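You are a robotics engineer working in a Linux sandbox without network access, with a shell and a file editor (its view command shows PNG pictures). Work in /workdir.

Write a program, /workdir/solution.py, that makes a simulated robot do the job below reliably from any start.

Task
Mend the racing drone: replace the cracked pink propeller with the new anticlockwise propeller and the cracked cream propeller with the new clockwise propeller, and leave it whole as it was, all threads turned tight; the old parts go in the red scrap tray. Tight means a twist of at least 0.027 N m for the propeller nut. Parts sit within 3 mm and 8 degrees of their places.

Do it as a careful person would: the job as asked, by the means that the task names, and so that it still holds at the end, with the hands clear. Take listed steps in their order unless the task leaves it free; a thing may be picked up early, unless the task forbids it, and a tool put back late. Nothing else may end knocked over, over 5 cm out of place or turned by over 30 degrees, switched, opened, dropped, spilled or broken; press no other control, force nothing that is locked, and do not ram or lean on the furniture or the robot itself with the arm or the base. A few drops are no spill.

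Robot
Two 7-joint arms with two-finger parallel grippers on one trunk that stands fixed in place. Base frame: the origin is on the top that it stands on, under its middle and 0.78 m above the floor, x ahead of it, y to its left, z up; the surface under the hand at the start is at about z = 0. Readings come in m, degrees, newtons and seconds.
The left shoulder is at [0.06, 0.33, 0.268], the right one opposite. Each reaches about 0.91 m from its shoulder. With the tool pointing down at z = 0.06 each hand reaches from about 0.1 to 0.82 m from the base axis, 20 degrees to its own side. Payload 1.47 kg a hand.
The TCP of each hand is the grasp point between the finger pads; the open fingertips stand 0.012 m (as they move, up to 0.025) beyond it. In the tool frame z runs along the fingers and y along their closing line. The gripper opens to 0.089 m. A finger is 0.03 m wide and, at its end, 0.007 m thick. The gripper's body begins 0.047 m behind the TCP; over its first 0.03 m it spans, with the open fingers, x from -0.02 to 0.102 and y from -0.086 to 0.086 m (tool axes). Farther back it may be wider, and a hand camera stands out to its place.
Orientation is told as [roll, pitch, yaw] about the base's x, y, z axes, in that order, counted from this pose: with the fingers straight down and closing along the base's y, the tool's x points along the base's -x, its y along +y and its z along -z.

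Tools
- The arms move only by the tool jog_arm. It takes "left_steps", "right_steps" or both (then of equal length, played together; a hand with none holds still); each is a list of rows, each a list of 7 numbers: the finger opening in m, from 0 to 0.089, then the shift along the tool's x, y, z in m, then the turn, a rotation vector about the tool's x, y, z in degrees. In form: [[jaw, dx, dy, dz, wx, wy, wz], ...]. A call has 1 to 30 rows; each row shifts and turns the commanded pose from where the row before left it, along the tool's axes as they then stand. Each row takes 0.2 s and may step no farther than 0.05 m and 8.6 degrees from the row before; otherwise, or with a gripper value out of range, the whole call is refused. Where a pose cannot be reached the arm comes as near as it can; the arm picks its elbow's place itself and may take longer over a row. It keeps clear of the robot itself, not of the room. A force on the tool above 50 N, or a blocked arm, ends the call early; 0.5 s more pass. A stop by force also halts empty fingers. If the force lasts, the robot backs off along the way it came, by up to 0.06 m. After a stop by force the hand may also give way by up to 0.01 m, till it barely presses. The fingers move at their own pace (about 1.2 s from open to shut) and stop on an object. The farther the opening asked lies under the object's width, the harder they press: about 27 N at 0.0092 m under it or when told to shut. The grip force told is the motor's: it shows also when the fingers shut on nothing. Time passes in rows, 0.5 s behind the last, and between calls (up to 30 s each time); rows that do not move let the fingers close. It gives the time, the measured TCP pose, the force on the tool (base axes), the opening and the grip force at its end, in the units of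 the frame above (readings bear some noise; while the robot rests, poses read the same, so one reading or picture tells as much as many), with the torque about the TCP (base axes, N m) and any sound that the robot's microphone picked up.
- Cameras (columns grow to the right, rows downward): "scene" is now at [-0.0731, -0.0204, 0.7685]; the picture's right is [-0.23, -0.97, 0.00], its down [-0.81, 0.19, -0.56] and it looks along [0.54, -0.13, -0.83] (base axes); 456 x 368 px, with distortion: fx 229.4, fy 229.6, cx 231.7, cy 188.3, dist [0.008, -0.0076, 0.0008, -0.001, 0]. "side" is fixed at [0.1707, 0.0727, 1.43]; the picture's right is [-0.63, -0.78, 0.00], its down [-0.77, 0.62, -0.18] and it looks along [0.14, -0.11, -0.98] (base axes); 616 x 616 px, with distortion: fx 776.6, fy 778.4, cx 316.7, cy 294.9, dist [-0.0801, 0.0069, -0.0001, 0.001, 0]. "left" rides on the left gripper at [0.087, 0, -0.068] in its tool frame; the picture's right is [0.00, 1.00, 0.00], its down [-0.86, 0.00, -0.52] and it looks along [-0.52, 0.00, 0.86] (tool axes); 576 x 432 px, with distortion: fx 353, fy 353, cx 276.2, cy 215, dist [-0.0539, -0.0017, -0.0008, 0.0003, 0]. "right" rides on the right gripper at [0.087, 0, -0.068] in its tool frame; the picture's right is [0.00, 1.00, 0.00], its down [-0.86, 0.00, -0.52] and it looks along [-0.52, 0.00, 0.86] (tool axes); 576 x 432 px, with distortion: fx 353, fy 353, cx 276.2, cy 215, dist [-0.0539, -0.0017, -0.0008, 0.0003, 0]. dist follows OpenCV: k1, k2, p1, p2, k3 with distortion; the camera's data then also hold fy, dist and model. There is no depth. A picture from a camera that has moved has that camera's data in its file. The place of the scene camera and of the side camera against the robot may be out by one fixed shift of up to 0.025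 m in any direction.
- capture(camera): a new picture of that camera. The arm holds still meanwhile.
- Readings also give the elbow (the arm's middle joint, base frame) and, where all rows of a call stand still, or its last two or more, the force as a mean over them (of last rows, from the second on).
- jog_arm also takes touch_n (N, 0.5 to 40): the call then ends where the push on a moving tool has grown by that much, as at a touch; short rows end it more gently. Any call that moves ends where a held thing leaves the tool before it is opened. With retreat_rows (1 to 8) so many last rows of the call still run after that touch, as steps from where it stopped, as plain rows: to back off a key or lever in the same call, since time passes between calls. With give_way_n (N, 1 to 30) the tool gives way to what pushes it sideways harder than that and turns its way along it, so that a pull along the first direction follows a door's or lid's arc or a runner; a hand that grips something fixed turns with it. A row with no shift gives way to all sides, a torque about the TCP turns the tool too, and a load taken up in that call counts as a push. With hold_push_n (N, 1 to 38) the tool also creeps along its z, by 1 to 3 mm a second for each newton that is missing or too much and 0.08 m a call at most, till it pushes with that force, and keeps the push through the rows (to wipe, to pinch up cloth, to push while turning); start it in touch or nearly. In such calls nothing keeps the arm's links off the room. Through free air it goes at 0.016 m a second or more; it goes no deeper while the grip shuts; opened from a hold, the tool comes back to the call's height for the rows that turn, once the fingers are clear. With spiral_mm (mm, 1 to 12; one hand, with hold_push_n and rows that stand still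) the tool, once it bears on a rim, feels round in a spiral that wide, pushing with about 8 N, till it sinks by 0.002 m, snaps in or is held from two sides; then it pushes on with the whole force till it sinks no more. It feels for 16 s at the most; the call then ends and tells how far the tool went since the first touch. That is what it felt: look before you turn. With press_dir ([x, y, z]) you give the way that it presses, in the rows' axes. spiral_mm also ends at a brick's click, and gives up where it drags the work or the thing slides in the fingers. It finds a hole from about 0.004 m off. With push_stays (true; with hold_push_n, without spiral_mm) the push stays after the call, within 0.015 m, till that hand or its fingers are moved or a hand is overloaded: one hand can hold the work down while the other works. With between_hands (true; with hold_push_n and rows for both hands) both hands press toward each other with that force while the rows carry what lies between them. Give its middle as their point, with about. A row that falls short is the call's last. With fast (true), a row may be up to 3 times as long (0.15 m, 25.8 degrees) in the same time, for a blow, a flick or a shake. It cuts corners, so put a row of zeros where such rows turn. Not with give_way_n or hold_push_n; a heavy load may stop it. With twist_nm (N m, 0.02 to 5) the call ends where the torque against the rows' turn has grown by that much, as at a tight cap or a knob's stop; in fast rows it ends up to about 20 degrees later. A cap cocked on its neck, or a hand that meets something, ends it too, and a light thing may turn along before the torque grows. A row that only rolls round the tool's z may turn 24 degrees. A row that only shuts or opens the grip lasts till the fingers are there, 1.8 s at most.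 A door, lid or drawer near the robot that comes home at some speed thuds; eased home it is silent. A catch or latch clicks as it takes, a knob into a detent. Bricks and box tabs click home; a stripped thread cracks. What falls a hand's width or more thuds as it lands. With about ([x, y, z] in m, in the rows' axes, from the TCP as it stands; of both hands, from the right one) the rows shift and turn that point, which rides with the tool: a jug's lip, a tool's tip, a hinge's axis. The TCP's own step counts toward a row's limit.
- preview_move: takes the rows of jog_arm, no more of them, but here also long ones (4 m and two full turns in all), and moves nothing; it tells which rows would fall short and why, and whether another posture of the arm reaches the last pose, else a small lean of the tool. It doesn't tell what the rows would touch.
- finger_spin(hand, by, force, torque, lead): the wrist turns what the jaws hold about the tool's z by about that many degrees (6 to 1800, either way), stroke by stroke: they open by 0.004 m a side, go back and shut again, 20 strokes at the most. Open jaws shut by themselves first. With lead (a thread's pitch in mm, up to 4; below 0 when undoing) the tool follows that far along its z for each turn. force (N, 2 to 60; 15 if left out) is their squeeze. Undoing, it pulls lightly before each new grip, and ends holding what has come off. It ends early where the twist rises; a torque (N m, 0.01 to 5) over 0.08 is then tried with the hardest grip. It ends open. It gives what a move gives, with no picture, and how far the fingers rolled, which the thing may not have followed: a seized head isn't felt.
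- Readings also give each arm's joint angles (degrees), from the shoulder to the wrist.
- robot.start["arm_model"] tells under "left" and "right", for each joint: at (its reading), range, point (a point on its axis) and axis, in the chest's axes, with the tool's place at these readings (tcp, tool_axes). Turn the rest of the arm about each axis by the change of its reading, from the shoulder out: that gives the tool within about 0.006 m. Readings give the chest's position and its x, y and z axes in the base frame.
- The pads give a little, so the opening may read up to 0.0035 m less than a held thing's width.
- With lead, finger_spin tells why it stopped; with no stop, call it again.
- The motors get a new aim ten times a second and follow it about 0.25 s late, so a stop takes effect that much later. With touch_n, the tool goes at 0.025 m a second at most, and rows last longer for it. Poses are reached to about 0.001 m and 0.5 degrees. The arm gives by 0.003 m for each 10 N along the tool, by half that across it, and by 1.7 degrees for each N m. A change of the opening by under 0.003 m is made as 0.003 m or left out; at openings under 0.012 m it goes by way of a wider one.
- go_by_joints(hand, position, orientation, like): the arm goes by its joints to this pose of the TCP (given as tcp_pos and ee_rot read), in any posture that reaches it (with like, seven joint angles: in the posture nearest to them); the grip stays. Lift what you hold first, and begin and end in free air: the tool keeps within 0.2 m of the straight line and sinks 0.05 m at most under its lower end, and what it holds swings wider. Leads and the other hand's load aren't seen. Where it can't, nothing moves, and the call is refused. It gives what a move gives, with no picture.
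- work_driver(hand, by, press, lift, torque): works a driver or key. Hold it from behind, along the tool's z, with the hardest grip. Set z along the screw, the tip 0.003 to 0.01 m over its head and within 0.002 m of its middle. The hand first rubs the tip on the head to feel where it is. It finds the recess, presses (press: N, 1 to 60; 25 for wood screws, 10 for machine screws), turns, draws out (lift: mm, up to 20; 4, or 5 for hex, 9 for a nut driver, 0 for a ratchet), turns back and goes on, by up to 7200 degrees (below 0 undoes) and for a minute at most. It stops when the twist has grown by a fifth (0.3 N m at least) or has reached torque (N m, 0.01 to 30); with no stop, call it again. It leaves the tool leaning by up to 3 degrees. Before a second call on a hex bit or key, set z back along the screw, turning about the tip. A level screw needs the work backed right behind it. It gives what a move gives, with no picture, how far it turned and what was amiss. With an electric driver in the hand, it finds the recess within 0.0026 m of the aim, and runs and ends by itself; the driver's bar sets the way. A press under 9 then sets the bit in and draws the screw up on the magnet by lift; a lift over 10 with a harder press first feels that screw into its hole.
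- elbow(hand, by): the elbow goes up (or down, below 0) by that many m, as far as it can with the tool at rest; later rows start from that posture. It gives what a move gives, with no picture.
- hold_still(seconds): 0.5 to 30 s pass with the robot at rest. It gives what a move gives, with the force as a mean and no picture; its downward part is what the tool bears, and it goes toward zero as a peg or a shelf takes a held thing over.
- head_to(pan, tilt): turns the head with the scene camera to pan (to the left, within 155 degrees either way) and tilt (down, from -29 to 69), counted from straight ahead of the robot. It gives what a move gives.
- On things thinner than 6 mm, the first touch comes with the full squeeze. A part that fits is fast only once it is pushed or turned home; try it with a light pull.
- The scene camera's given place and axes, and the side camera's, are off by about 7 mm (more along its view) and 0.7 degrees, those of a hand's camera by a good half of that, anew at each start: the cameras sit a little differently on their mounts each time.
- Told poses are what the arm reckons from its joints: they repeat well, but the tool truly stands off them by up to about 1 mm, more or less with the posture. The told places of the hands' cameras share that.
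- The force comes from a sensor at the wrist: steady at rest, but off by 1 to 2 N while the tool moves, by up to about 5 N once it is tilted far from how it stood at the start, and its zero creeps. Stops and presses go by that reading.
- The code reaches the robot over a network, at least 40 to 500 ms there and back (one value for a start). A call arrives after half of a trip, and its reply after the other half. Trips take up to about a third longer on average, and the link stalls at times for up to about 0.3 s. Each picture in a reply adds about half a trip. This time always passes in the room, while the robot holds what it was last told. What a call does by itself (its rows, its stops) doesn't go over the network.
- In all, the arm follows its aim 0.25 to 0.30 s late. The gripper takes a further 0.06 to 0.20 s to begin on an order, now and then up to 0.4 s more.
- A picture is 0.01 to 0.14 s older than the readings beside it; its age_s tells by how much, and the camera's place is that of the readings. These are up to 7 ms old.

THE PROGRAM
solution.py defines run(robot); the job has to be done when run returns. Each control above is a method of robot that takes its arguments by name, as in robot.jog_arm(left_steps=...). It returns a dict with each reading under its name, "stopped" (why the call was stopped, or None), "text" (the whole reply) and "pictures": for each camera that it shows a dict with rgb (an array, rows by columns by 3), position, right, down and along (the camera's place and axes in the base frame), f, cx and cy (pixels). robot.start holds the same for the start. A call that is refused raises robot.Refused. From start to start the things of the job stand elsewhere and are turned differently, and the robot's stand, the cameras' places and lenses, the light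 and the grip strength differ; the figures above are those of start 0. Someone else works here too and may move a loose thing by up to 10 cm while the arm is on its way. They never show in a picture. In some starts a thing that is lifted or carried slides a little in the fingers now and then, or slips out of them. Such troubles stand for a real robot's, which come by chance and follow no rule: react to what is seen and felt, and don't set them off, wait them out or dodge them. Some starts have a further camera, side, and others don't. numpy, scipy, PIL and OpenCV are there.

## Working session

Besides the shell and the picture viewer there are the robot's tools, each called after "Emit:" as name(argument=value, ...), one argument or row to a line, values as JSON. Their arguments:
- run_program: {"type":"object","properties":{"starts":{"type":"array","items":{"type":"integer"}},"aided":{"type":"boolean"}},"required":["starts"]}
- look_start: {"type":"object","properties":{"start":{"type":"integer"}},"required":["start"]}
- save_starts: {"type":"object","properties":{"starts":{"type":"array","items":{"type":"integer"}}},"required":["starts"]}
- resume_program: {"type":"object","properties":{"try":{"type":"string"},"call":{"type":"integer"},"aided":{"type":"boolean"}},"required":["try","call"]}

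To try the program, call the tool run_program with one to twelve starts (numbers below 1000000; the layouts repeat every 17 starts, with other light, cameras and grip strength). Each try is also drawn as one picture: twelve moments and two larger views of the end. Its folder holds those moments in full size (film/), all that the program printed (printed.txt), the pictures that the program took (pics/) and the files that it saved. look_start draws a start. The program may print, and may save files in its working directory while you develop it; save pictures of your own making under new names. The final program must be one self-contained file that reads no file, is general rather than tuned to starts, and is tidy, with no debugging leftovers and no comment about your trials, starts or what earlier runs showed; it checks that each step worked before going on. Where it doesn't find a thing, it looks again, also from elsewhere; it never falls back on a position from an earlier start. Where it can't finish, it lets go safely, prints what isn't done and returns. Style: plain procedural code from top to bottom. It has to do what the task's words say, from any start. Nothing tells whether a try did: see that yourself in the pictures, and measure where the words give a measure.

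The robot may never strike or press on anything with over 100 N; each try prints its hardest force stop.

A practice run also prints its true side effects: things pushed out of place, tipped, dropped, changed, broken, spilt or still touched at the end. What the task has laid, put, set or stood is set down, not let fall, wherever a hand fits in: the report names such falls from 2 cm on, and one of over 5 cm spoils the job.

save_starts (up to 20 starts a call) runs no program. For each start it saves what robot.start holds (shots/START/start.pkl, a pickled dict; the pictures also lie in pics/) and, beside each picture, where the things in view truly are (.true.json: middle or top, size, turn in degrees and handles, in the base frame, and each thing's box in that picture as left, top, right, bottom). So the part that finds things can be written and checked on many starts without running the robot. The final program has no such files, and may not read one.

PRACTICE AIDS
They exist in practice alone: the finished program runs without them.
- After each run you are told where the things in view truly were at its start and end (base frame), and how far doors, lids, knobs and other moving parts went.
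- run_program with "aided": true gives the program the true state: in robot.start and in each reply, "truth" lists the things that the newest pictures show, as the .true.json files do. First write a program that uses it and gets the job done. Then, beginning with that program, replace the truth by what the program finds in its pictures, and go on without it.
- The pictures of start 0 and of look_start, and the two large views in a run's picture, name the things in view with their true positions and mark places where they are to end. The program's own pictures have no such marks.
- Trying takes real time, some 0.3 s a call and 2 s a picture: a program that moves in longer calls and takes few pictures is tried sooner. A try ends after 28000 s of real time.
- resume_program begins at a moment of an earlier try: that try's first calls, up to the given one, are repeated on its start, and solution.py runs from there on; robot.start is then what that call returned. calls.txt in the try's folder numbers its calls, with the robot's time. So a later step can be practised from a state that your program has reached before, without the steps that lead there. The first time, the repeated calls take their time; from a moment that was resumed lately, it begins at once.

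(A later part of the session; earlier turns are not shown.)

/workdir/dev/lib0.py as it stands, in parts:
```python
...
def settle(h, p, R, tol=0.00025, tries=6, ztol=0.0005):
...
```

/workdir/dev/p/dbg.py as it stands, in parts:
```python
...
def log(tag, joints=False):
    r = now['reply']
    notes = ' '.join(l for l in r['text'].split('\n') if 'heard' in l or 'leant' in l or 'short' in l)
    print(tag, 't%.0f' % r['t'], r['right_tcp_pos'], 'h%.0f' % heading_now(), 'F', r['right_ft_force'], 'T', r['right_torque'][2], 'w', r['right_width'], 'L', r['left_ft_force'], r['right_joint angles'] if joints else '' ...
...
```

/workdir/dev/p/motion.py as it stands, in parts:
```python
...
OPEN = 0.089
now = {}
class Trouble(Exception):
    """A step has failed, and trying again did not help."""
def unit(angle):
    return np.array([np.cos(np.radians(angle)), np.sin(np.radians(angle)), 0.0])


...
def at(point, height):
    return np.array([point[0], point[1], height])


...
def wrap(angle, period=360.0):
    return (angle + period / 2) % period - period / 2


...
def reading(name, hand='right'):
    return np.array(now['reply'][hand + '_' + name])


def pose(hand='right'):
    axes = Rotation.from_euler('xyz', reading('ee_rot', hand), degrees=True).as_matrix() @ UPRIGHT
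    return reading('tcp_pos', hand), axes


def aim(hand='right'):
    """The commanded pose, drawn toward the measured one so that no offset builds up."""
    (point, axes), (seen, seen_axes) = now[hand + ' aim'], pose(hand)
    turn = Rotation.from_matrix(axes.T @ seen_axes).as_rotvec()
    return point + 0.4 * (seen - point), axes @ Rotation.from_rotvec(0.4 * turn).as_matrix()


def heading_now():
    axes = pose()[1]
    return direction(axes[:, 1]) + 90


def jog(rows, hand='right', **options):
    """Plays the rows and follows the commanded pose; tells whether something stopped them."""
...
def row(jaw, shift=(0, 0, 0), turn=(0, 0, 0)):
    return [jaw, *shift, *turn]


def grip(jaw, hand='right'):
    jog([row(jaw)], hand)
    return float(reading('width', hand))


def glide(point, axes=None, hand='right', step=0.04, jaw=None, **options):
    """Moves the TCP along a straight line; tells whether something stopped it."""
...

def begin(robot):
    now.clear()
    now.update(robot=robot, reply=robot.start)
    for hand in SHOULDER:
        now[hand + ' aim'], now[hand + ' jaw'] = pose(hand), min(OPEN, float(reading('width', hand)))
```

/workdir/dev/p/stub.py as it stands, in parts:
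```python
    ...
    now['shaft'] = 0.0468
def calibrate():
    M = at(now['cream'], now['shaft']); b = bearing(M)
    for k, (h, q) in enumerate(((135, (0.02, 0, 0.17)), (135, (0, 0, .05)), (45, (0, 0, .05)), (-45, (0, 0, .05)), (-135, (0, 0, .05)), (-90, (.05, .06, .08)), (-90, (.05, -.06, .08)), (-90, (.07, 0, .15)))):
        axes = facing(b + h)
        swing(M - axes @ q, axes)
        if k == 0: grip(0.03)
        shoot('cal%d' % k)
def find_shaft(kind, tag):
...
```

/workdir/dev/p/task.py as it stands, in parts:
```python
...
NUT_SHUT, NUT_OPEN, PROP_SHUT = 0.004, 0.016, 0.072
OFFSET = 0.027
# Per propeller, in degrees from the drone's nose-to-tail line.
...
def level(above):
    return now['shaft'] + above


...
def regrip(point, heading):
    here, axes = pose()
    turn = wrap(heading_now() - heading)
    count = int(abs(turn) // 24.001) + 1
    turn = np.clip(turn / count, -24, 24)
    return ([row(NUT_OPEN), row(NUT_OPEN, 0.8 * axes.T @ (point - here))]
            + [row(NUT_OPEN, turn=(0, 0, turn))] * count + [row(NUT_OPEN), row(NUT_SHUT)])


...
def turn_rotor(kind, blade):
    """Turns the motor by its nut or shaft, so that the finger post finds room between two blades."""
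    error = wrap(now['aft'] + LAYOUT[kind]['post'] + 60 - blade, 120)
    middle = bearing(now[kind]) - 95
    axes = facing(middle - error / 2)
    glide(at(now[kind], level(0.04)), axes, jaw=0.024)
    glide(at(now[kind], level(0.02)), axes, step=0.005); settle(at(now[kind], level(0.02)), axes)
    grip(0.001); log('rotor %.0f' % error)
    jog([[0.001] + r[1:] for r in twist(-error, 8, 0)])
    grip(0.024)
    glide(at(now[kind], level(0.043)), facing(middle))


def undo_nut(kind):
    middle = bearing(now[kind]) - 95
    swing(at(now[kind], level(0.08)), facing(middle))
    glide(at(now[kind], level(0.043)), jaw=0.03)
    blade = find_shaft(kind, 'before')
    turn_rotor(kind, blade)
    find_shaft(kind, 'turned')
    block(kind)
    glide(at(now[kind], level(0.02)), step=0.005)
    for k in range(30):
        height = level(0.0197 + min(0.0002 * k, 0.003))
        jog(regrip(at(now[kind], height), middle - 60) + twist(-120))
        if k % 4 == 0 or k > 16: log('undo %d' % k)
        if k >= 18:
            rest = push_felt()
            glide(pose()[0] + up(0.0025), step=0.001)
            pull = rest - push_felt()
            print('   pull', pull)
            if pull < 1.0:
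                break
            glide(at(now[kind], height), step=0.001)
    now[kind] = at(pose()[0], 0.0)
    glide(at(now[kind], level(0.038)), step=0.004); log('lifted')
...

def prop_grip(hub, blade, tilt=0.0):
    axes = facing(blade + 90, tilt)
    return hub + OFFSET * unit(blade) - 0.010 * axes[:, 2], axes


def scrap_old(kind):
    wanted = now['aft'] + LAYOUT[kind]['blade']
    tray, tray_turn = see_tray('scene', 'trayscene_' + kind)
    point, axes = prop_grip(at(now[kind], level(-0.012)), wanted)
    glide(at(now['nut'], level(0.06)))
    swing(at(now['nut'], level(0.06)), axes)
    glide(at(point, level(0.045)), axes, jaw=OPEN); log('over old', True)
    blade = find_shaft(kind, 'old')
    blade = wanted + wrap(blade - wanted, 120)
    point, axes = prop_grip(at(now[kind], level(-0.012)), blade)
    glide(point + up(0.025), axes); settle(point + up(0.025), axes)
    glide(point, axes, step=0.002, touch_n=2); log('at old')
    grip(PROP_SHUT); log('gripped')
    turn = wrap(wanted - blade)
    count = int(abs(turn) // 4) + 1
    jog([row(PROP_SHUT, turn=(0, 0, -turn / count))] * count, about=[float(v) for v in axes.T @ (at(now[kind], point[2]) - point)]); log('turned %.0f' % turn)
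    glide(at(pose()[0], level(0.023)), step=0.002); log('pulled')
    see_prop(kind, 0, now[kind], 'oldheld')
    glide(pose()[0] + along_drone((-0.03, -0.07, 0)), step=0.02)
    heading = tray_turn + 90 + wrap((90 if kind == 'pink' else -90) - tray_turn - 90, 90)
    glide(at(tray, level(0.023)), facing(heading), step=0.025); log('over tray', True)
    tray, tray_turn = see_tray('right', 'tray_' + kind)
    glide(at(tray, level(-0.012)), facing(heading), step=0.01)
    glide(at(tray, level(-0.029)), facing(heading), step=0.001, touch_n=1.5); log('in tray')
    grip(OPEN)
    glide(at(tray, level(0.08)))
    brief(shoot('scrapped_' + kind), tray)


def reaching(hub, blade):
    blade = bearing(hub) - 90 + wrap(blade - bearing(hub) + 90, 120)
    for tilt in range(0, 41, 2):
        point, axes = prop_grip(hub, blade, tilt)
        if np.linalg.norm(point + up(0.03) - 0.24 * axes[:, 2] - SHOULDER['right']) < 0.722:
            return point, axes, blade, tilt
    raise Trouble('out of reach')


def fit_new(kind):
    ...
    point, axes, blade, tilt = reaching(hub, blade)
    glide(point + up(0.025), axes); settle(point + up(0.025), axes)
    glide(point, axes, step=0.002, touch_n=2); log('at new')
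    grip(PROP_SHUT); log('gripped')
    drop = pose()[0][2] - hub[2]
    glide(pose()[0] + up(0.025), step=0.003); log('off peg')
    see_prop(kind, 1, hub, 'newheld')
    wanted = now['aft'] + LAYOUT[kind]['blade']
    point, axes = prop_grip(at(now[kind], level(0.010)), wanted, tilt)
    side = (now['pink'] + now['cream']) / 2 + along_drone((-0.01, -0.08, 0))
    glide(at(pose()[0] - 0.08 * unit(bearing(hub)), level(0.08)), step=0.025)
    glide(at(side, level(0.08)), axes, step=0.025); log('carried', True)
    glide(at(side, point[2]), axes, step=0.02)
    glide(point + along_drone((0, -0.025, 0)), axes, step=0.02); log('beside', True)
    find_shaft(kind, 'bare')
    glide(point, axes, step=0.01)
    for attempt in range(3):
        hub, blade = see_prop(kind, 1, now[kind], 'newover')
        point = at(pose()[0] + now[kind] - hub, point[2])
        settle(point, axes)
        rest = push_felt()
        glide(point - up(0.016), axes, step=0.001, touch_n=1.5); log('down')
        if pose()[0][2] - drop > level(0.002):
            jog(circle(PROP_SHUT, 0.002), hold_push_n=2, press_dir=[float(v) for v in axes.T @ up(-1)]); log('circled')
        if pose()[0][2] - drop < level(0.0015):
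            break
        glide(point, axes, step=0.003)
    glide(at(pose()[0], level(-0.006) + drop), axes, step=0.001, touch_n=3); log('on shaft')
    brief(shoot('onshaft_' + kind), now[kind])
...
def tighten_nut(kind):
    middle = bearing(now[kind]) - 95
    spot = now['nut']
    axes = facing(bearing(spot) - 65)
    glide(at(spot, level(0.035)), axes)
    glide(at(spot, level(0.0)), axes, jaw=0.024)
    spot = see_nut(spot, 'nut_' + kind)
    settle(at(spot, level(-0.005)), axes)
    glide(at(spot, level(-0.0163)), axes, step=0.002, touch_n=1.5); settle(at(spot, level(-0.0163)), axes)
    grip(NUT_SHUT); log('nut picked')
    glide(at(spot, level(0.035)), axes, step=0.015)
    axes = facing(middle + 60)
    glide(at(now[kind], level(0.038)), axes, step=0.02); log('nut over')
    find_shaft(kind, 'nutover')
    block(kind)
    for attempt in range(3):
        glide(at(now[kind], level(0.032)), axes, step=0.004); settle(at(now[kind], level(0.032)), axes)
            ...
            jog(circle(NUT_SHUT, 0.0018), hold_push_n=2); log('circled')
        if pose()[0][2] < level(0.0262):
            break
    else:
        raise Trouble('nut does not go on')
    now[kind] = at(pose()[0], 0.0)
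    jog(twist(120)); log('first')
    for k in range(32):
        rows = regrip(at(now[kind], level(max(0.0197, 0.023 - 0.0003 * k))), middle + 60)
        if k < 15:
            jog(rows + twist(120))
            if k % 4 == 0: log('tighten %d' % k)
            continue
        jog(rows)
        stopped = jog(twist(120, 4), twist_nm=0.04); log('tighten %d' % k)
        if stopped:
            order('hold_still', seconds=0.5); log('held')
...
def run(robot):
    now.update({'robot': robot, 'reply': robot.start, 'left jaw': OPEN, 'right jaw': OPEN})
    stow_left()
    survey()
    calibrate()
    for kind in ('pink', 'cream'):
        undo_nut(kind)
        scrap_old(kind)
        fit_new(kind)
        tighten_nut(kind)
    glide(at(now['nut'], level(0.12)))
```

```bash
cd /workdir; python3 - <<'E'
import re
s=open('dev/p/task.py').read()
s=re.sub(r"; settle\([^\n]*\)\n", "\n", s)
s=s.replace("        settle(point, axes)\n","        glide(point, axes)\n").replace("    settle(at(spot, level(-0.005)), axes)\n","    glide(at(spot, level(-0.005)), axes)\n")
s=s.replace("OFFSET = 0.027","OFFSET = 0.025")
s=s.replace('''    here, axes = pose()
    turn = wrap(heading_now() - heading)''','''    here, axes = aim()
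    turn = wrap(heading_now() - heading)''').replace("0.8 * axes.T @ (point - here)","axes.T @ (point - here)")
s=s.replace("glide(at(now[kind], level(0.02)), axes, step=0.005)","glide(at(now[kind], level(0.0187)), axes, step=0.005)")
s=s.replace("    glide(at(now[kind], level(0.02)), step=0.005)\n","    glide(at(now[kind], level(0.0187)), step=0.005)\n")
s=s.replace("level(0.0197 + min(0.0002 * k, 0.003))","level(0.0187 + min(0.0002 * k, 0.003))").replace("max(0.0197, 0.023 - 0.0003 * k)","max(0.0187, 0.0225 - 0.0003 * k)")
s=s.replace('''    blade = find_shaft(kind, 'before')
''','''    blade = find_shaft(kind, 'before')
    glide(at(now[kind], level(0.03)), jaw=0.0); grip(0.0)
    glide(at(now[kind], level(0.018)), step=0.001, touch_n=1.5); log('shaft top')
    now['shaft'] = pose()[0][2] - 0.0241
    glide(at(now[kind], level(0.03)))
''')
s=s.replace('''        if k % 4 == 0 or k > 16: log('undo %d' % k)
''','''        if k % 4 == 0 or k > 16: log('undo %d' % k)
        if not 0.0072 < reading('width') < 0.0098: raise Trouble('nut lost')
''')
s=s.replace("hub + OFFSET * unit(blade) - 0.010 * axes[:, 2], axes","hub + OFFSET * unit(blade) - deep * axes[:, 2], axes").replace("def prop_grip(hub, blade, tilt=0.0):","def prop_grip(hub, blade, tilt=0.0, deep=0.010):")
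s=s.replace("point, axes = prop_grip(hub, blade, tilt)\n        if np","point, axes = prop_grip(hub, blade, tilt, 0.007)\n        if np").replace("prop_grip(at(now[kind], level(0.010)), wanted, tilt)","prop_grip(at(now[kind], level(0.010)), wanted, tilt, 0.007)")
s=s.replace('''    turn = wrap(wanted - blade)
    count = int(abs(turn) // 4) + 1
    jog([row(PROP_SHUT, turn=(0, 0, -turn / count))] * count, about=[float(v) for v in axes.T @ (at(now[kind], point[2]) - point)]); log('turned %.0f' % turn)
''','''    glide(*prop_grip(at(now[kind], level(-0.012)), wanted), step=0.002); log('turned')
''')
s=s.replace("    now.update({'robot': robot, 'reply': robot.start, 'left jaw': OPEN, 'right jaw': OPEN})\n","    begin(robot)\n")
s=s.replace("    calibrate()\n","    #calibrate()\n")
open('dev/p/task.py','w').write(s)
E
grep -n settle dev/p/task.py; cat dev/p/motion.py dev/p/dbg.py dev/p/stub.py dev/p/task.py > solution.py; python3 -c "import solution"
```

```text
(no output)
```

Emit:
run_program(
  starts=[9],
  aided=true,
)

```text
start 9: the program crashed; ended at 787 s after 324 calls; force stops 0; side effects: nut fr is still touched; picture: runs/034_start9/film.png
truly, at the start (base frame, m): clockwise propeller middle [0.461, -0.1, 0.035], turned -90.0 degrees; anticlockwise propeller middle [0.553, 0.236, 0.024], turned -87.0 degrees; anticlockwise propeller middle [0.332, -0.096, 0.035], turned -90.0 degrees; clockwise propeller middle [0.557, 0.105, 0.024], turned -87.0 degrees; propeller nut middle [0.472, -0.106, 0.041], turned -90.0 degrees; propeller nut middle [0.473, -0.284, 0.041], turned -90.0 degrees; propeller nut middle [0.336, -0.108, 0.041], turned -90.0 degrees; propeller nut middle [0.339, -0.287, 0.041], turned -90.0 degrees; cracked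 pink propeller middle [0.483, -0.288, 0.035], turned -90.0 degrees; cracked cream propeller middle [0.346, -0.278, 0.035], turned -90.0 degrees; red scrap tray top [0.295, -0.555, 0.004], turned -90.0 degrees; battery connector middle [0.415, -0.16, 0.055], turned to 67.1 degrees (shut 0.0, open 82.0); front right motor middle [0.336, -0.108, 0.022], turned to -0.0 degrees (shut 0.0, open 360.0); rear right motor middle [0.472, -0.106, 0.022], turned to -0.0 degrees (shut 0.0, open 360.0); coiled cable middle [0.688, -0.444, 0.467], turned -4.0 degrees; racing drone middle [0.403, -0.197, 0.047], turned -90.0 degrees
truly, at the end (base frame, m): clockwise propeller middle [0.459, -0.104, 0.035], turned -90.0 degrees; anticlockwise propeller middle [0.469, -0.3, 0.035], turned -158.0 degrees; anticlockwise propeller middle [0.33, -0.099, 0.035], turned -90.0 degrees; clockwise propeller middle [0.344, -0.299, 0.035], turned 177.0 degrees; propeller nut middle [0.47, -0.111, 0.041], turned -88.0 degrees; propeller nut middle [0.469, -0.289, 0.041], turned -15.0 degrees; propeller nut middle [0.334, -0.112, 0.041], turned -90.0 degrees; propeller nut middle [0.337, -0.291, 0.051], turned 63.0 degrees; cracked pink propeller middle [0.286, -0.539, 0.008], turned 168.0 degrees; cracked cream propeller middle [0.294, -0.518, 0.015], turned -41.0 degrees; red scrap tray top [0.295, -0.555, 0.004], turned -90.0 degrees; front left motor middle [0.335, -0.291, 0.022], turned to 16.0 degrees (shut 0.0, open 360.0); racing drone middle [0.4, -0.201, 0.047], turned -90.0 degrees; rear left motor middle [0.469, -0.289, 0.022], turned to -82.5 degrees (shut 0.0, open 360.0); front right motor middle [0.334, -0.112, 0.022], turned to 0.1 degrees (shut 0.0, open 360.0); battery connector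 middle [0.412, -0.164, 0.055], turned to 67.1 degrees (shut 0.0, open 82.0)
truly, parts that move: battery connector turns from 0 (shut) to 82 (open) degrees: 67.1 at the start, 67.1 to 67.1 on the way, 67.1 at the end; front right motor turns from 0 (shut) to 360 (open) degrees: -0 at the start, -0 to 0.2 on the way, 0.1 at the end; rear right motor turns from 0 (shut) to 360 (open) degrees: -0 at the start, -0 to -0 on the way, -0 at the end; front left motor turns from 0 (shut) to 360 (open) degrees: -0 at the start, -24.9 to 26.3 on the way, 16 at the end; rear left motor turns from 0 (shut) to 360 (open) degrees: -0 at the start, -84.9 to 26.9 on the way, -82.5 at the end; second screw box lid turns from 0 (shut) to 150 (open) degrees: -0 at the start, -0 to -0 on the way, -0 at the end; third screw box lid turns from 0 (shut) to 150 (open) degrees: -0 at the start, -0 to -0 on the way, -0 at the end; first screw box lid turns from 0 (shut) to 150 (open) degrees: -0 at the start, -0 to -0 on the way, -0 at the end
, 0.04], 0), ('front left m', [0.336, -0.291, 0.022], 14.1, None, None)]
pressed t719 [0.3361, -0.2909, 0.0652] h-87 F [0.2, -0.1, 0.3] T 0.02 w 0.0094 L [-0.3, 0.2, 0.1]  stopped in row 23 (right hand): the force on the tool changed by as mu heard: snap
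      [('clockwise pr', [0.344, -0.299, 0.035], 174.0, [0.031, 0.039], 0), ('front left m', [0.336, -0.291, 0.022], 13.6, None, None)]
rotor -36 t727 [0.3362, -0.2912, 0.0662] h-69 F [2.0, 0.1, 0.4] T 0.02 w 0.0043 L [-0.2, 0.1, 0.1]   
      [('clockwise pr', [0.336, -0.302, 0.035], 136.0, [0.031, 0.039], 0), ('front left m', [0.335, -0.291, 0.022], -24.9, None, None)]
      [('propeller nu', [0.414, -0.384, 0.007], 12.0, [0.001, 0.013], 90)]
nut picked t743 [0.4145, -0.3841, 0.0316] h-74 F [-0.7, -0.7, 3.3] T 0.01 w 0.0086 L [-0.3, 0.3, 0.0]   
nut over t747 [0.3348, -0.2909, 0.0849] h-27 F [0.8, -0.1, 0.4] T 0.0 w 0.0086 L [-0.3, 0.3, -0.1]   
      [('clockwise pr', [0.336, -0.302, 0.035], 136.0, [0.031, 0.039], 0), ('propeller nu', [0.334, -0.291, 0.06], 64.0, [0.054, 0.066], 90), ('front left m', [0.335, -0.291, 0.022], -24.9, None, None)]
block False [-0.00014487 -0.00034908 -0.00013941] [ 62.1  47.4  22.5 121.2  37.8 -51.8  46.9] [0.1589 0.1009 0.4311]
nut down t760 [0.3355, -0.291, 0.0757] h-27 F [0.4, 0.1, 0.3] T 0.01 w 0.0082 L [0.1, 0.9, 0.8]  stopped in row 5 (right hand): the force on the tool changed by as muc 
circled t767 [0.3373, -0.2918, 0.0756] h-27 F [-0.2, -1.1, 2.5] T 0.01 w 0.0086 L [0.1, 1.1, 0.8]   
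nut down t770 [0.3347, -0.2905, 0.0757] h-27 F [0.6, 0.2, 1.0] T 0.01 w 0.0086 L [0.1, 1.1, 0.9]  stopped in row 5 (right hand): the force on the tool changed by as muc 
circled t777 [0.3364, -0.2907, 0.0758] h-27 F [0.8, -0.1, 1.3] T 0.0 w 0.0086 L [0.1, 1.1, 0.9]   
nut down t780 [0.3353, -0.2908, 0.0758] h-27 F [0.6, 0.4, 0.5] T 0.02 w 0.0086 L [0.0, 1.1, 0.8]  stopped in row 5 (right hand): the force on the tool changed by as muc 
circled t787 [0.3369, -0.2907, 0.0755] h-27 F [1.0, -0.8, 2.7] T 0.01 w 0.0082 L [0.1, 1.2, 0.9]   
Traceback (most recent call last):
  File "solution.py", line 483, in run
    tighten_nut(kind)
    ~~~~~~~~~~~^^^^^^
  File "solution.py", line 453, in tighten_nut
    raise Trouble('nut does not go on')
<run_path>.Trouble: nut does not go on
```

```bash
cd /workdir; cut -c1-230 runs/034_start9/printed.txt | sed 's/stopped in row//; s/(right hand): the//' | head -70
```

```text
      [('propeller nu', [0.473, -0.284, 0.041], -90.0, [0.037, 0.045], 0), ('cracked pink', [0.483, -0.288, 0.035], -90.0, [0.031, 0.039], 0), ('rear left mo', [0.473, -0.284, 0.022], -0.0, None, None)]
shaft top t18 [0.4728, -0.2839, 0.0717] h-89 F [0.0, 0.3, -0.1] T 0.0 w 0.0 L [-0.1, 0.3, 0.2]   8  force on the tool changed by as muc 
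rotor -25 t24 [0.4732, -0.2833, 0.0667] h-76 F [1.0, 0.7, 0.0] T 0.0 w 0.0082 L [0.1, 0.1, 0.2]   
      [('propeller nu', [0.472, -0.284, 0.041], -102.0, [0.037, 0.045], 0), ('cracked pink', [0.481, -0.291, 0.035], -102.0, [0.031, 0.039], 0), ('rear left mo', [0.472, -0.284, 0.022], -11.9, None, None)]
block False [-0.00070038  0.00021069 -0.00021598] [ 34.7  60.8   4.   68.6  66.4  58.6 -46.9] [0.2891 0.167  0.3648]
undo 0 t44 [0.4713, -0.2841, 0.0663] h-28 F [-1.6, 0.2, 0.9] T 0.0 w 0.0082 L [0.5, 1.1, 1.8]   
undo 4 t64 [0.4725, -0.2846, 0.0676] h-29 F [0.7, 0.4, -0.1] T 0.01 w 0.0082 L [0.5, 1.0, 1.6]   
undo 8 t85 [0.4721, -0.2838, 0.0686] h-29 F [0.6, -0.6, 0.4] T 0.0 w 0.0082 L [0.6, 1.2, 1.8]   
undo 12 t106 [0.4723, -0.2839, 0.0706] h-28 F [-0.6, 0.1, 2.5] T -0.01 w 0.0082 L [0.6, 1.1, 1.8]   
undo 16 t128 [0.4724, -0.2841, 0.0712] h-29 F [-1.1, 0.2, 2.8] T 0.0 w 0.0082 L [0.6, 0.9, 1.8]   
undo 17 t132 [0.4722, -0.2838, 0.0698] h-28 F [-0.3, 0.1, -0.4] T 0.01 w 0.0082 L [0.6, 0.8, 1.8]   
undo 18 t138 [0.4722, -0.2841, 0.0695] h-29 F [0.2, 0.2, 0.3] T 0.0 w 0.0082 L [0.5, 0.9, 1.8]   
   pull 0.2
lifted t143 [0.4718, -0.2842, 0.0861] h-29 F [-0.9, 0.3, 0.1] T 0.01 w 0.0082 L [0.6, 0.9, 1.8]   
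      [('propeller nu', [0.471, -0.284, 0.062], 31.0, [0.059, 0.066], 0), ('cracked pink', [0.482, -0.285, 0.035], -76.0, [0.031, 0.039], 0), ('rear left mo', [0.471, -0.283, 0.022], 14.2, None, None)]
parked t151 [0.4115, -0.3854, 0.0306] h-74 F [0.0, 0.3, 0.2] T 0.01 w 0.0082 L [0.6, 0.8, 1.8]   11  force on the tool changed by as mu 
      [('propeller nu', [0.41, -0.385, 0.007], -14.0, [0.003, 0.01], 0)]
      tray [0.295, -0.555, 0.013] -90.0
over old t169 [0.4913, -0.2697, 0.0931] h127 F [-0.4, 0.4, -0.4] T 0.0 w 0.0885 L [0.0, 0.0, 0.1] [11.4, 5.7, -3.4, 134.7, 0.4, 39.6, -119.5]  
      [('cracked pink', [0.482, -0.285, 0.035], -76.0, [0.031, 0.039], 0), ('rear left mo', [0.471, -0.283, 0.022], 14.1, None, None)]
at old t175 [0.494, -0.2732, 0.0458] h112 F [-0.3, 0.3, 0.1] T 0.0 w 0.0885 L [0.0, 0.1, 0.1]   
gripped t177 [0.4941, -0.2733, 0.0463] h112 F [-0.2, 0.3, 0.2] T 0.01 w 0.0807 L [0.0, 0.0, 0.1]   
turned t179 [0.4905, -0.2681, 0.0463] h127 F [-2.3, 1.0, 1.2] T -0.03 w 0.0807 L [-0.1, -0.1, 0.2]   
pulled t182 [0.4915, -0.2679, 0.0707] h127 F [0.0, 0.2, 0.1] T 0.0 w 0.0807 L [0.0, 0.1, 0.1]   heard: pop
      [('cracked pink', [0.483, -0.283, 0.059], -63.0, [0.054, 0.064], 0), ('rear left mo', [0.472, -0.283, 0.022], 26.9, None, None)]
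over tray t189 [0.2944, -0.5549, 0.0705] h0 F [-0.3, 0.2, -0.3] T 0.02 w 0.0807 L [-0.1, -0.1, 0.0] [-25.3, -10.6, -19.6, 157.8, -6.5, 32.3, -39.2]  
      tray [0.295, -0.555, 0.013] -90.0
in tray t195 [0.2954, -0.5546, 0.0215] h-0 F [-0.2, 0.1, 0.0] T 0.01 w 0.0807 L [-0.1, 0.0, 0.1]   16  force on the tool changed by as mu 
      [('cracked pink', [0.287, -0.539, 0.008], 168.0, [0.004, 0.012], 0)]
over new, tilt 20 t205 [0.5677, 0.2422, 0.0761] h101 F [0.0, 0.2, -0.3] T 0.01 w 0.0889 L [-0.2, 0.0, 0.1] [37.4, 69.5, 18.2, 39.3, 0.0, 61.4, -58.4]  
      [('anticlockwis', [0.553, 0.236, 0.024], -87.0, [0.02, 0.028], 0)]
at new t210 [0.568, 0.2421, 0.0314] h101 F [-0.4, 0.5, 0.1] T 0.0 w 0.0889 L [-0.2, 0.0, 0.1]   
gripped t212 [0.5682, 0.2423, 0.0314] h101 F [-0.2, 0.4, 0.2] T -0.01 w 0.0803 L [-0.2, 0.0, 0.1]   
off peg t215 [0.5676, 0.2433, 0.0559] h101 F [-0.2, 0.2, -0.7] T -0.01 w 0.0803 L [-0.2, -0.1, 0.1]   
      [('anticlockwis', [0.552, 0.237, 0.049], -87.0, [0.044, 0.053], 0)]
carried t223 [0.3972, -0.3652, 0.1277] h127 F [0.1, 0.4, 0.1] T 0.02 w 0.0803 L [-0.1, 0.0, 0.1] [-19.7, -4.8, 6.1, 138.7, 14.6, 62.3, -149.5]  
beside t227 [0.4926, -0.2941, 0.0652] h127 F [0.1, 0.3, 0.3] T 0.03 w 0.0803 L [-0.1, 0.0, 0.1] [-12.5, 17.1, 10.8, 123.9, 15.6, 53.0, -140.1]  
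      [('anticlockwis', [0.482, -0.305, 0.058], -61.0, [0.054, 0.063], 0), ('rear left mo', [0.472, -0.283, 0.022], 26.9, None, None)]
      [('anticlockwis', [0.482, -0.281, 0.058], -61.0, [0.054, 0.062], 0), ('rear left mo', [0.472, -0.283, 0.022], 26.9, None, None)]
down t235 [0.4934, -0.2698, 0.0575] h127 F [-0.3, 0.2, 0.4] T 0.0 w 0.0803 L [-0.1, 0.1, 0.1]   10  force on the tool changed by as mu 
circled t242 [0.4948, -0.2704, 0.0467] h127 F [-2.4, -0.2, 0.6] T 0.0 w 0.0803 L [-0.2, 0.1, 0.1]   
on shaft t243 [0.4954, -0.2696, 0.0491] h127 F [-0.1, 0.3, 0.0] T 0.01 w 0.0803 L [-0.2, 0.1, 0.1]   
      [('anticlockwis', [0.485, -0.281, 0.043], -61.0, [0.038, 0.047], 0), ('rear left mo', [0.473, -0.283, 0.022], 11.5, None, None)]
      [('anticlockwis', [0.485, -0.282, 0.036], -63.0, [0.032, 0.04], 0), ('rear left mo', [0.473, -0.283, 0.022], 11.5, None, None)]
      [('anticlockwis', [0.485, -0.282, 0.036], -63.0, [0.032, 0.04], 0), ('rear left mo', [0.473, -0.283, 0.022], 11.5, None, None)]
pressed t266 [0.4744, -0.2825, 0.0636] h-88 F [-0.9, 0.5, 1.8] T 0.02 w 0.0047 L [-0.2, 0.1, 0.1]   25  force on the tool changed by as mu heard: snap
MOVED pink [0.472, -0.289, 0.022] [ 0.473 -0.283  0.   ]
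      [('anticlockwis', [0.483, -0.29, 0.035], -72.0, [0.031, 0.039], 0), ('rear left mo', [0.472, -0.289, 0.022], 3.5, None, None)]
rotor -43 t275 [0.4722, -0.289, 0.0663] h-68 F [1.7, 0.4, -0.1] T 0.02 w 0.0043 L [-0.3, 0.2, 0.1]   
      [('anticlockwis', [0.478, -0.297, 0.035], -114.0, [0.031, 0.039], 0), ('rear left mo', [0.471, -0.289, 0.022], -38.6, None, None)]
      [('propeller nu', [0.41, -0.385, 0.007], -14.0, [0.003, 0.01], 0)]
nut picked t290 [0.4096, -0.3854, 0.0315] h-74 F [0.2, 0.0, 0.2] T 0.01 w 0.0082 L [-0.3, 0.2, 0.0]   
nut over t294 [0.471, -0.2884, 0.0853] h-29 F [0.2, -0.1, 0.0] T 0.02 w 0.0082 L [-0.3, 0.1, 0.1]   
      [('anticlockwis', [0.478, -0.297, 0.035], -114.0, [0.031, 0.039], 0), ('propeller nu', [0.47, -0.289, 0.058], 31.0, [0.055, 0.062], 0), ('rear left mo', [0.471, -0.289, 0.022], -38.6, None, None)]
block False [-0.00010038 -0.00018931 -0.00031598] [ 35.1  61.4   4.1  67.6  66.5  58.4 -46.6] [0.2889 0.1641 0.362 ]
nut down t306 [0.4707, -0.2898, 0.0728] h-29 F [0.1, -0.4, -2.2] T 0.02 w 0.0082 L [0.5, 0.9, 1.4]   9  force on the tool changed by as muc 
first t308 [0.4715, -0.2891, 0.0725] h211 F [1.7, -1.0, -1.1] T 0.01 w 0.0082 L [0.5, 0.8, 1.6]   
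tighten 0 t313 [0.4706, -0.2895, 0.0705] h210 F [-1.4, 0.4, 2.2] T 0.01 w 0.0082 L [0.6, 0.8, 1.5]   
tighten 4 t332 [0.4709, -0.2895, 0.0678] h211 F [-1.7, 1.1, 0.0] T 0.01 w 0.0082 L [0.5, 0.9, 1.6]   
tighten 8 t352 [0.4711, -0.2898, 0.0669] h211 F [0.4, 0.3, -0.2] T 0.01 w 0.0082 L [0.5, 1.0, 1.5]   
tighten 12 t372 [0.4709, -0.2894, 0.0656] h211 F [0.1, 0.3, -0.4] T 0.01 w 0.0082 L [0.4, 0.9, 1.5]   
tighten 15 t393 [0.4702, -0.2899, 0.0655] h211 F [0.1, 0.7, -0.5] T 0.01 w 0.0082 L [0.3, 0.9, 1.6]   
tighten 16 t404 [0.4705, -0.2898, 0.0661] h211 F [0.2, 0.2, -0.3] T 0.02 w 0.0082 L [0.3, 0.9, 1.5]   
tighten 17 t411 [0.4708, -0.2893, 0.0666] h-65 F [-0.1, 0.2, 0.1] T 0.01 w 0.0082 L [0.3, 0.7, 1.6]   10  torque grew by the amount asked; t 
held t413 [0.4708, -0.2893, 0.0666] h-65 F [-0.3, 0.2, 0.1] T 0.01 w 0.0082 L [0.2, 0.8, 1.6]   
tighten 18 t417 [0.4709, -0.2896, 0.0664] h-33 F [-0.1, -0.2, -0.3] T 0.02 w 0.0094 L [0.2, 0.9, 1.6]   3  torque grew by the amount asked; th 
held t419 [0.4709, -0.2896, 0.0664] h-33 F [0.0, -0.3, -0.3] T 0.01 w 0.0094 L [0.2, 0.8, 1.5]   
tighten 19 t423 [0.4709, -0.2896, 0.0662] h-34 F [0.0, -0.2, -0.4] T 0.01 w 0.0094 L [0.2, 0.9, 1.5]   3  torque grew by the amount asked; th 
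held t424 [0.4709, -0.2896, 0.0662] h-34 F [-0.2, -0.1, -0.2] T 0.01 w 0.0094 L [0.3, 0.8, 1.7]   
tighten 20 t428 [0.4712, -0.2898, 0.0662] h-33 F [-0.1, -0.2, -0.2] T 0.01 w 0.0094 L [0.4, 0.9, 1.6]   3  torque grew by the amount asked; th 
```

```bash
cd /workdir; cut -c1-200 runs/034_start9/printed.txt | sed 's/stopped in row//; s/(right hand): the//; s/force on the tool changed by as m.*heard/heard/; s/force on the tool changed.*/touch/' | grep -v "^held\|^tighten [23]" | sed -n 66,110p
```

```text
tighten 19 t423 [0.4709, -0.2896, 0.0662] h-34 F [0.0, -0.2, -0.4] T 0.01 w 0.0094 L [0.2, 0.9, 1.5]   3  torque grew by the amount asked; th 
      [('anticlockwis', [0.469, -0.3, 0.035], -161.0, [0.031, 0.039], 0), ('propeller nu', [0.469, -0.289, 0.041], -17.0, [0.037, 0.045], 0), ('rear left mo', [0.469, -0.289, 0.022], -84.7, None, None
MOVED cream [0.336, -0.29, 0.022] [ 0.339 -0.287  0.   ]
      [('propeller nu', [0.336, -0.29, 0.041], -91.0, [0.037, 0.045], 0), ('cracked crea', [0.344, -0.282, 0.035], -91.0, [0.031, 0.039], 0), ('front left m', [0.336, -0.29, 0.022], 0.0, None, None)]
shaft top t487 [0.3368, -0.2897, 0.0715] h-86 F [0.5, 0.1, 0.5] T 0.02 w 0.0 L [-0.1, 0.1, 0.3]   9  touch
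rotor -11 t493 [0.3363, -0.2902, 0.0664] h-81 F [2.4, 1.6, 0.8] T 0.02 w 0.0082 L [-0.1, 0.1, 0.3]   
      [('propeller nu', [0.335, -0.29, 0.041], -90.0, [0.037, 0.045], 0), ('cracked crea', [0.342, -0.282, 0.035], -90.0, [0.031, 0.039], 0), ('front left m', [0.335, -0.29, 0.022], 0.8, None, None)]
block False [ 2.55132419e-04 -3.49082517e-04 -3.94109088e-05] [ 67.5  45.8  15.9 122.2  36.5 -49.6  52.2] [0.141  0.0979 0.4359]
undo 0 t513 [0.3348, -0.2898, 0.066] h-26 F [-1.3, 0.1, 1.7] T 0.0 w 0.0082 L [-0.1, 0.8, 1.1]   
undo 4 t533 [0.3347, -0.2899, 0.0674] h-26 F [-0.4, 0.1, 0.3] T 0.01 w 0.0082 L [-0.2, 1.0, 1.2]   
undo 8 t554 [0.3354, -0.2899, 0.0687] h-26 F [1.0, -0.4, 0.3] T 0.01 w 0.0082 L [-0.2, 0.9, 1.2]   
undo 12 t574 [0.3351, -0.29, 0.0692] h-26 F [-1.0, -3.6, 1.8] T 0.01 w 0.0082 L [-0.1, 0.8, 1.2]   
undo 16 t594 [0.3347, -0.2903, 0.0707] h-26 F [0.0, -0.6, 0.2] T 0.01 w 0.0082 L [0.0, 0.9, 1.1]   
undo 17 t599 [0.3355, -0.2906, 0.0698] h-26 F [-0.9, -0.9, 0.9] T 0.01 w 0.0082 L [0.0, 1.0, 1.1]   
undo 18 t603 [0.3352, -0.2897, 0.0701] h-26 F [0.1, 0.0, 0.0] T 0.02 w 0.0082 L [0.1, 0.9, 1.2]   
   pull 0.2
lifted t609 [0.3349, -0.2902, 0.0862] h-26 F [0.2, 0.1, 0.3] T 0.01 w 0.0082 L [0.0, 0.9, 1.1]   
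      [('propeller nu', [0.334, -0.29, 0.062], 34.0, [0.059, 0.066], 1), ('cracked crea', [0.337, -0.279, 0.035], -66.0, [0.031, 0.039], 0), ('front left m', [0.334, -0.29, 0.022], 25.2, None, None)]
parked t616 [0.408, -0.3894, 0.0364] h-74 F [0.4, 0.2, 0.8] T 0.01 w 0.0043 L [0.1, 1.0, 1.1]   5  touch
      [('propeller nu', [0.414, -0.384, 0.007], 12.0, [0.001, 0.013], 90)]
      tray [0.295, -0.555, 0.013] -90.0
over old t632 [0.3245, -0.3131, 0.0925] h-24 F [0.5, -0.2, 0.3] T 0.01 w 0.0889 L [0.0, 0.2, 0.1] [-4.2, -28.2, 9.2, 167.8, 6.9, 40.2, 22.4]  
      [('cracked crea', [0.337, -0.279, 0.035], -68.0, [0.031, 0.039], 0), ('front left m', [0.334, -0.29, 0.022], 23.1, None, None)]
at old t637 [0.3226, -0.3119, 0.0462] h-28 F [0.2, 0.1, 0.1] T 0.01 w 0.0889 L [-0.1, 0.1, 0.1]   
gripped t640 [0.3226, -0.3118, 0.0467] h-28 F [-1.5, -0.5, 4.0] T 0.05 w 0.0792 L [-0.2, 0.2, 0.1]   
turned t641 [0.324, -0.3128, 0.0468] h-24 F [-0.3, 2.9, 3.4] T 0.06 w 0.0792 L [-0.1, 0.3, 0.1]   
pulled t644 [0.3244, -0.313, 0.0704] h-24 F [0.2, 0.2, 0.2] T 0.0 w 0.0792 L [-0.1, 0.2, 0.0]   heard: pop
      [('cracked crea', [0.337, -0.279, 0.058], -65.0, [0.053, 0.063], 0), ('front left m', [0.334, -0.291, 0.022], 25.3, None, None)]
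over tray t649 [0.2955, -0.5542, 0.0702] h-0 F [0.5, 0.2, -0.3] T 0.01 w 0.0792 L [0.0, 0.3, 0.0] [-22.1, -10.5, -22.7, 157.5, -7.5, 32.6, -38.0]  
      tray [0.295, -0.555, 0.013] -90.0
in tray t654 [0.2961, -0.5545, 0.028] h-0 F [0.1, -0.4, 0.7] T 0.02 w 0.0792 L [-0.1, 0.3, 0.0]   10  touch
      [('cracked pink', [0.286, -0.539, 0.008], 168.0, [0.004, 0.012], 0)]
over new, tilt 0 t665 [0.574, 0.089, 0.0762] h73 F [0.0, -0.3, 0.2] T 0.01 w 0.0889 L [-0.2, 0.3, 0.0] [38.1, 47.8, 1.6, 72.0, -1.4, 60.4, -33.2]  
      [('clockwise pr', [0.557, 0.106, 0.024], -87.0, [0.02, 0.028], 0)]
at new t670 [0.5749, 0.0895, 0.0313] h73 F [0.3, 0.2, 0.1] T 0.0 w 0.0889 L [-0.2, 0.3, 0.2]   
gripped t672 [0.5751, 0.0895, 0.0316] h73 F [0.3, -0.5, 2.5] T 0.03 w 0.0792 L [-0.2, 0.3, 0.1]   
off peg t675 [0.5744, 0.0893, 0.0564] h73 F [0.0, -0.2, 0.0] T 0.01 w 0.0792 L [-0.2, 0.3, 0.1]   
      [('clockwise pr', [0.557, 0.107, 0.049], -88.0, [0.044, 0.054], 1)]
carried t681 [0.3919, -0.3694, 0.1272] h-24 F [0.1, -0.4, 0.4] T 0.01 w 0.0792 L [-0.1, 0.2, 0.1] [13.0, -18.6, -20.0, 152.8, -9.3, 44.9, 24.2]  
beside t685 [0.3245, -0.3381, 0.0642] h-24 F [-0.2, -0.1, 0.5] T 0.02 w 0.0792 L [-0.2, 0.3, 0.1] [11.8, -22.5, -16.6, 169.5, -11.5, 32.5, 29.7]  
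      [('front left m', [0.334, -0.291, 0.022], 25.3, None, None)]
      [('clockwise pr', [0.342, -0.298, 0.058], 175.0, [0.052, 0.063], 1), ('front left m', [0.334, -0.291, 0.022], 25.3, None, None)]
down t692 [0.3246, -0.3124, 0.0582] h-24 F [0.4, 0.1, 0.9] T 0.02 w 0.0792 L [-0.1, 0.3, 0.2]   9  touch
circled t699 [0.3257, -0.3137, 0.051] h-24 F [-1.4, -2.1, 1.2] T 0.03 w 0.0792 L [-0.1, 0.2, 0.1]   
on shaft t701 [0.326, -0.3132, 0.0513] h-24 F [0.2, 0.1, -0.1] T 0.01 w 0.0792 L [-0.2, 0.2, 0.0]   2  touch
```

```bash
cd /workdir; awk '$2>600 && $2<622' runs/034_start9/calls.txt; ls runs/034_start9/*.pkl | xargs -n1 basename | tr '\n' ' '; python3 dev/mont.py runs/034_start9/*nutheld_cream.pkl runs/034_start9/*nutdown_cream.pkl runs/034_start9/*nut_cream.pkl runs/034_start9/*nut_pink.pkl runs/034_start9/*nutover_cream.pkl runs/034_start9/*nutover_pink.pkl -c 3 --crop 176 170 376 370 -s 2.2 -g 0.6
```

```text
227 603.4 s jog_arm
228 604.8 s hold_still
229 606.3 s jog_arm
230 607.6 s hold_still
231 609.4 s jog_arm
232 609.7 s capture
233 612.5 s jog_arm
234 614.0 s jog_arm
235 615.9 s jog_arm
236 617.4 s jog_arm
237 618.5 s jog_arm
238 618.8 s capture
239 620.5 s jog_arm
001_scene.pkl 002_survey.pkl 003_before_pink.pkl 004_turned_pink.pkl 005_nutheld_pink.pkl 006_nutdown_pink.pkl 007_trayscene_pink.pkl 008_old_pink.pkl 009_oldheld_pink.pkl 010_tray_pink.pkl 011_scrapped_pink.pkl 012_stand_pink.pkl 013_new_pink.pkl 014_newheld_pink.pkl 015_bare_pink.pkl 016_newover_pink.pkl 017_onshaft_pink.pkl 018_released_pink.pkl 019_unpressed_pink.pkl 020_pressed_pink.pkl 021_turned2_pink.pkl 022_nut_pink.pkl 023_nutover_pink.pkl 024_tight_pink.pkl 025_before_cream.pkl 026_turned_cream.pkl 027_nutheld_cream.pkl 028_nutdown_cream.pkl 029_trayscene_cream.pkl 030_old_cream.pkl 031_oldheld_cream.pkl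 032_tray_cream.pkl 033_scrapped_cream.pkl 034_stand_cream.pkl 035_new_cream.pkl 036_newheld_cream.pkl 037_bare_cream.pkl 038_newover_cream.pkl 039_onshaft_cream.pkl 040_released_cream.pkl 041_unpressed_cream.pkl 042_pressed_cream.pkl 043_turned2_cream.pkl 044_nut_cream.pkl 045_nutover_cream.pkl 
```

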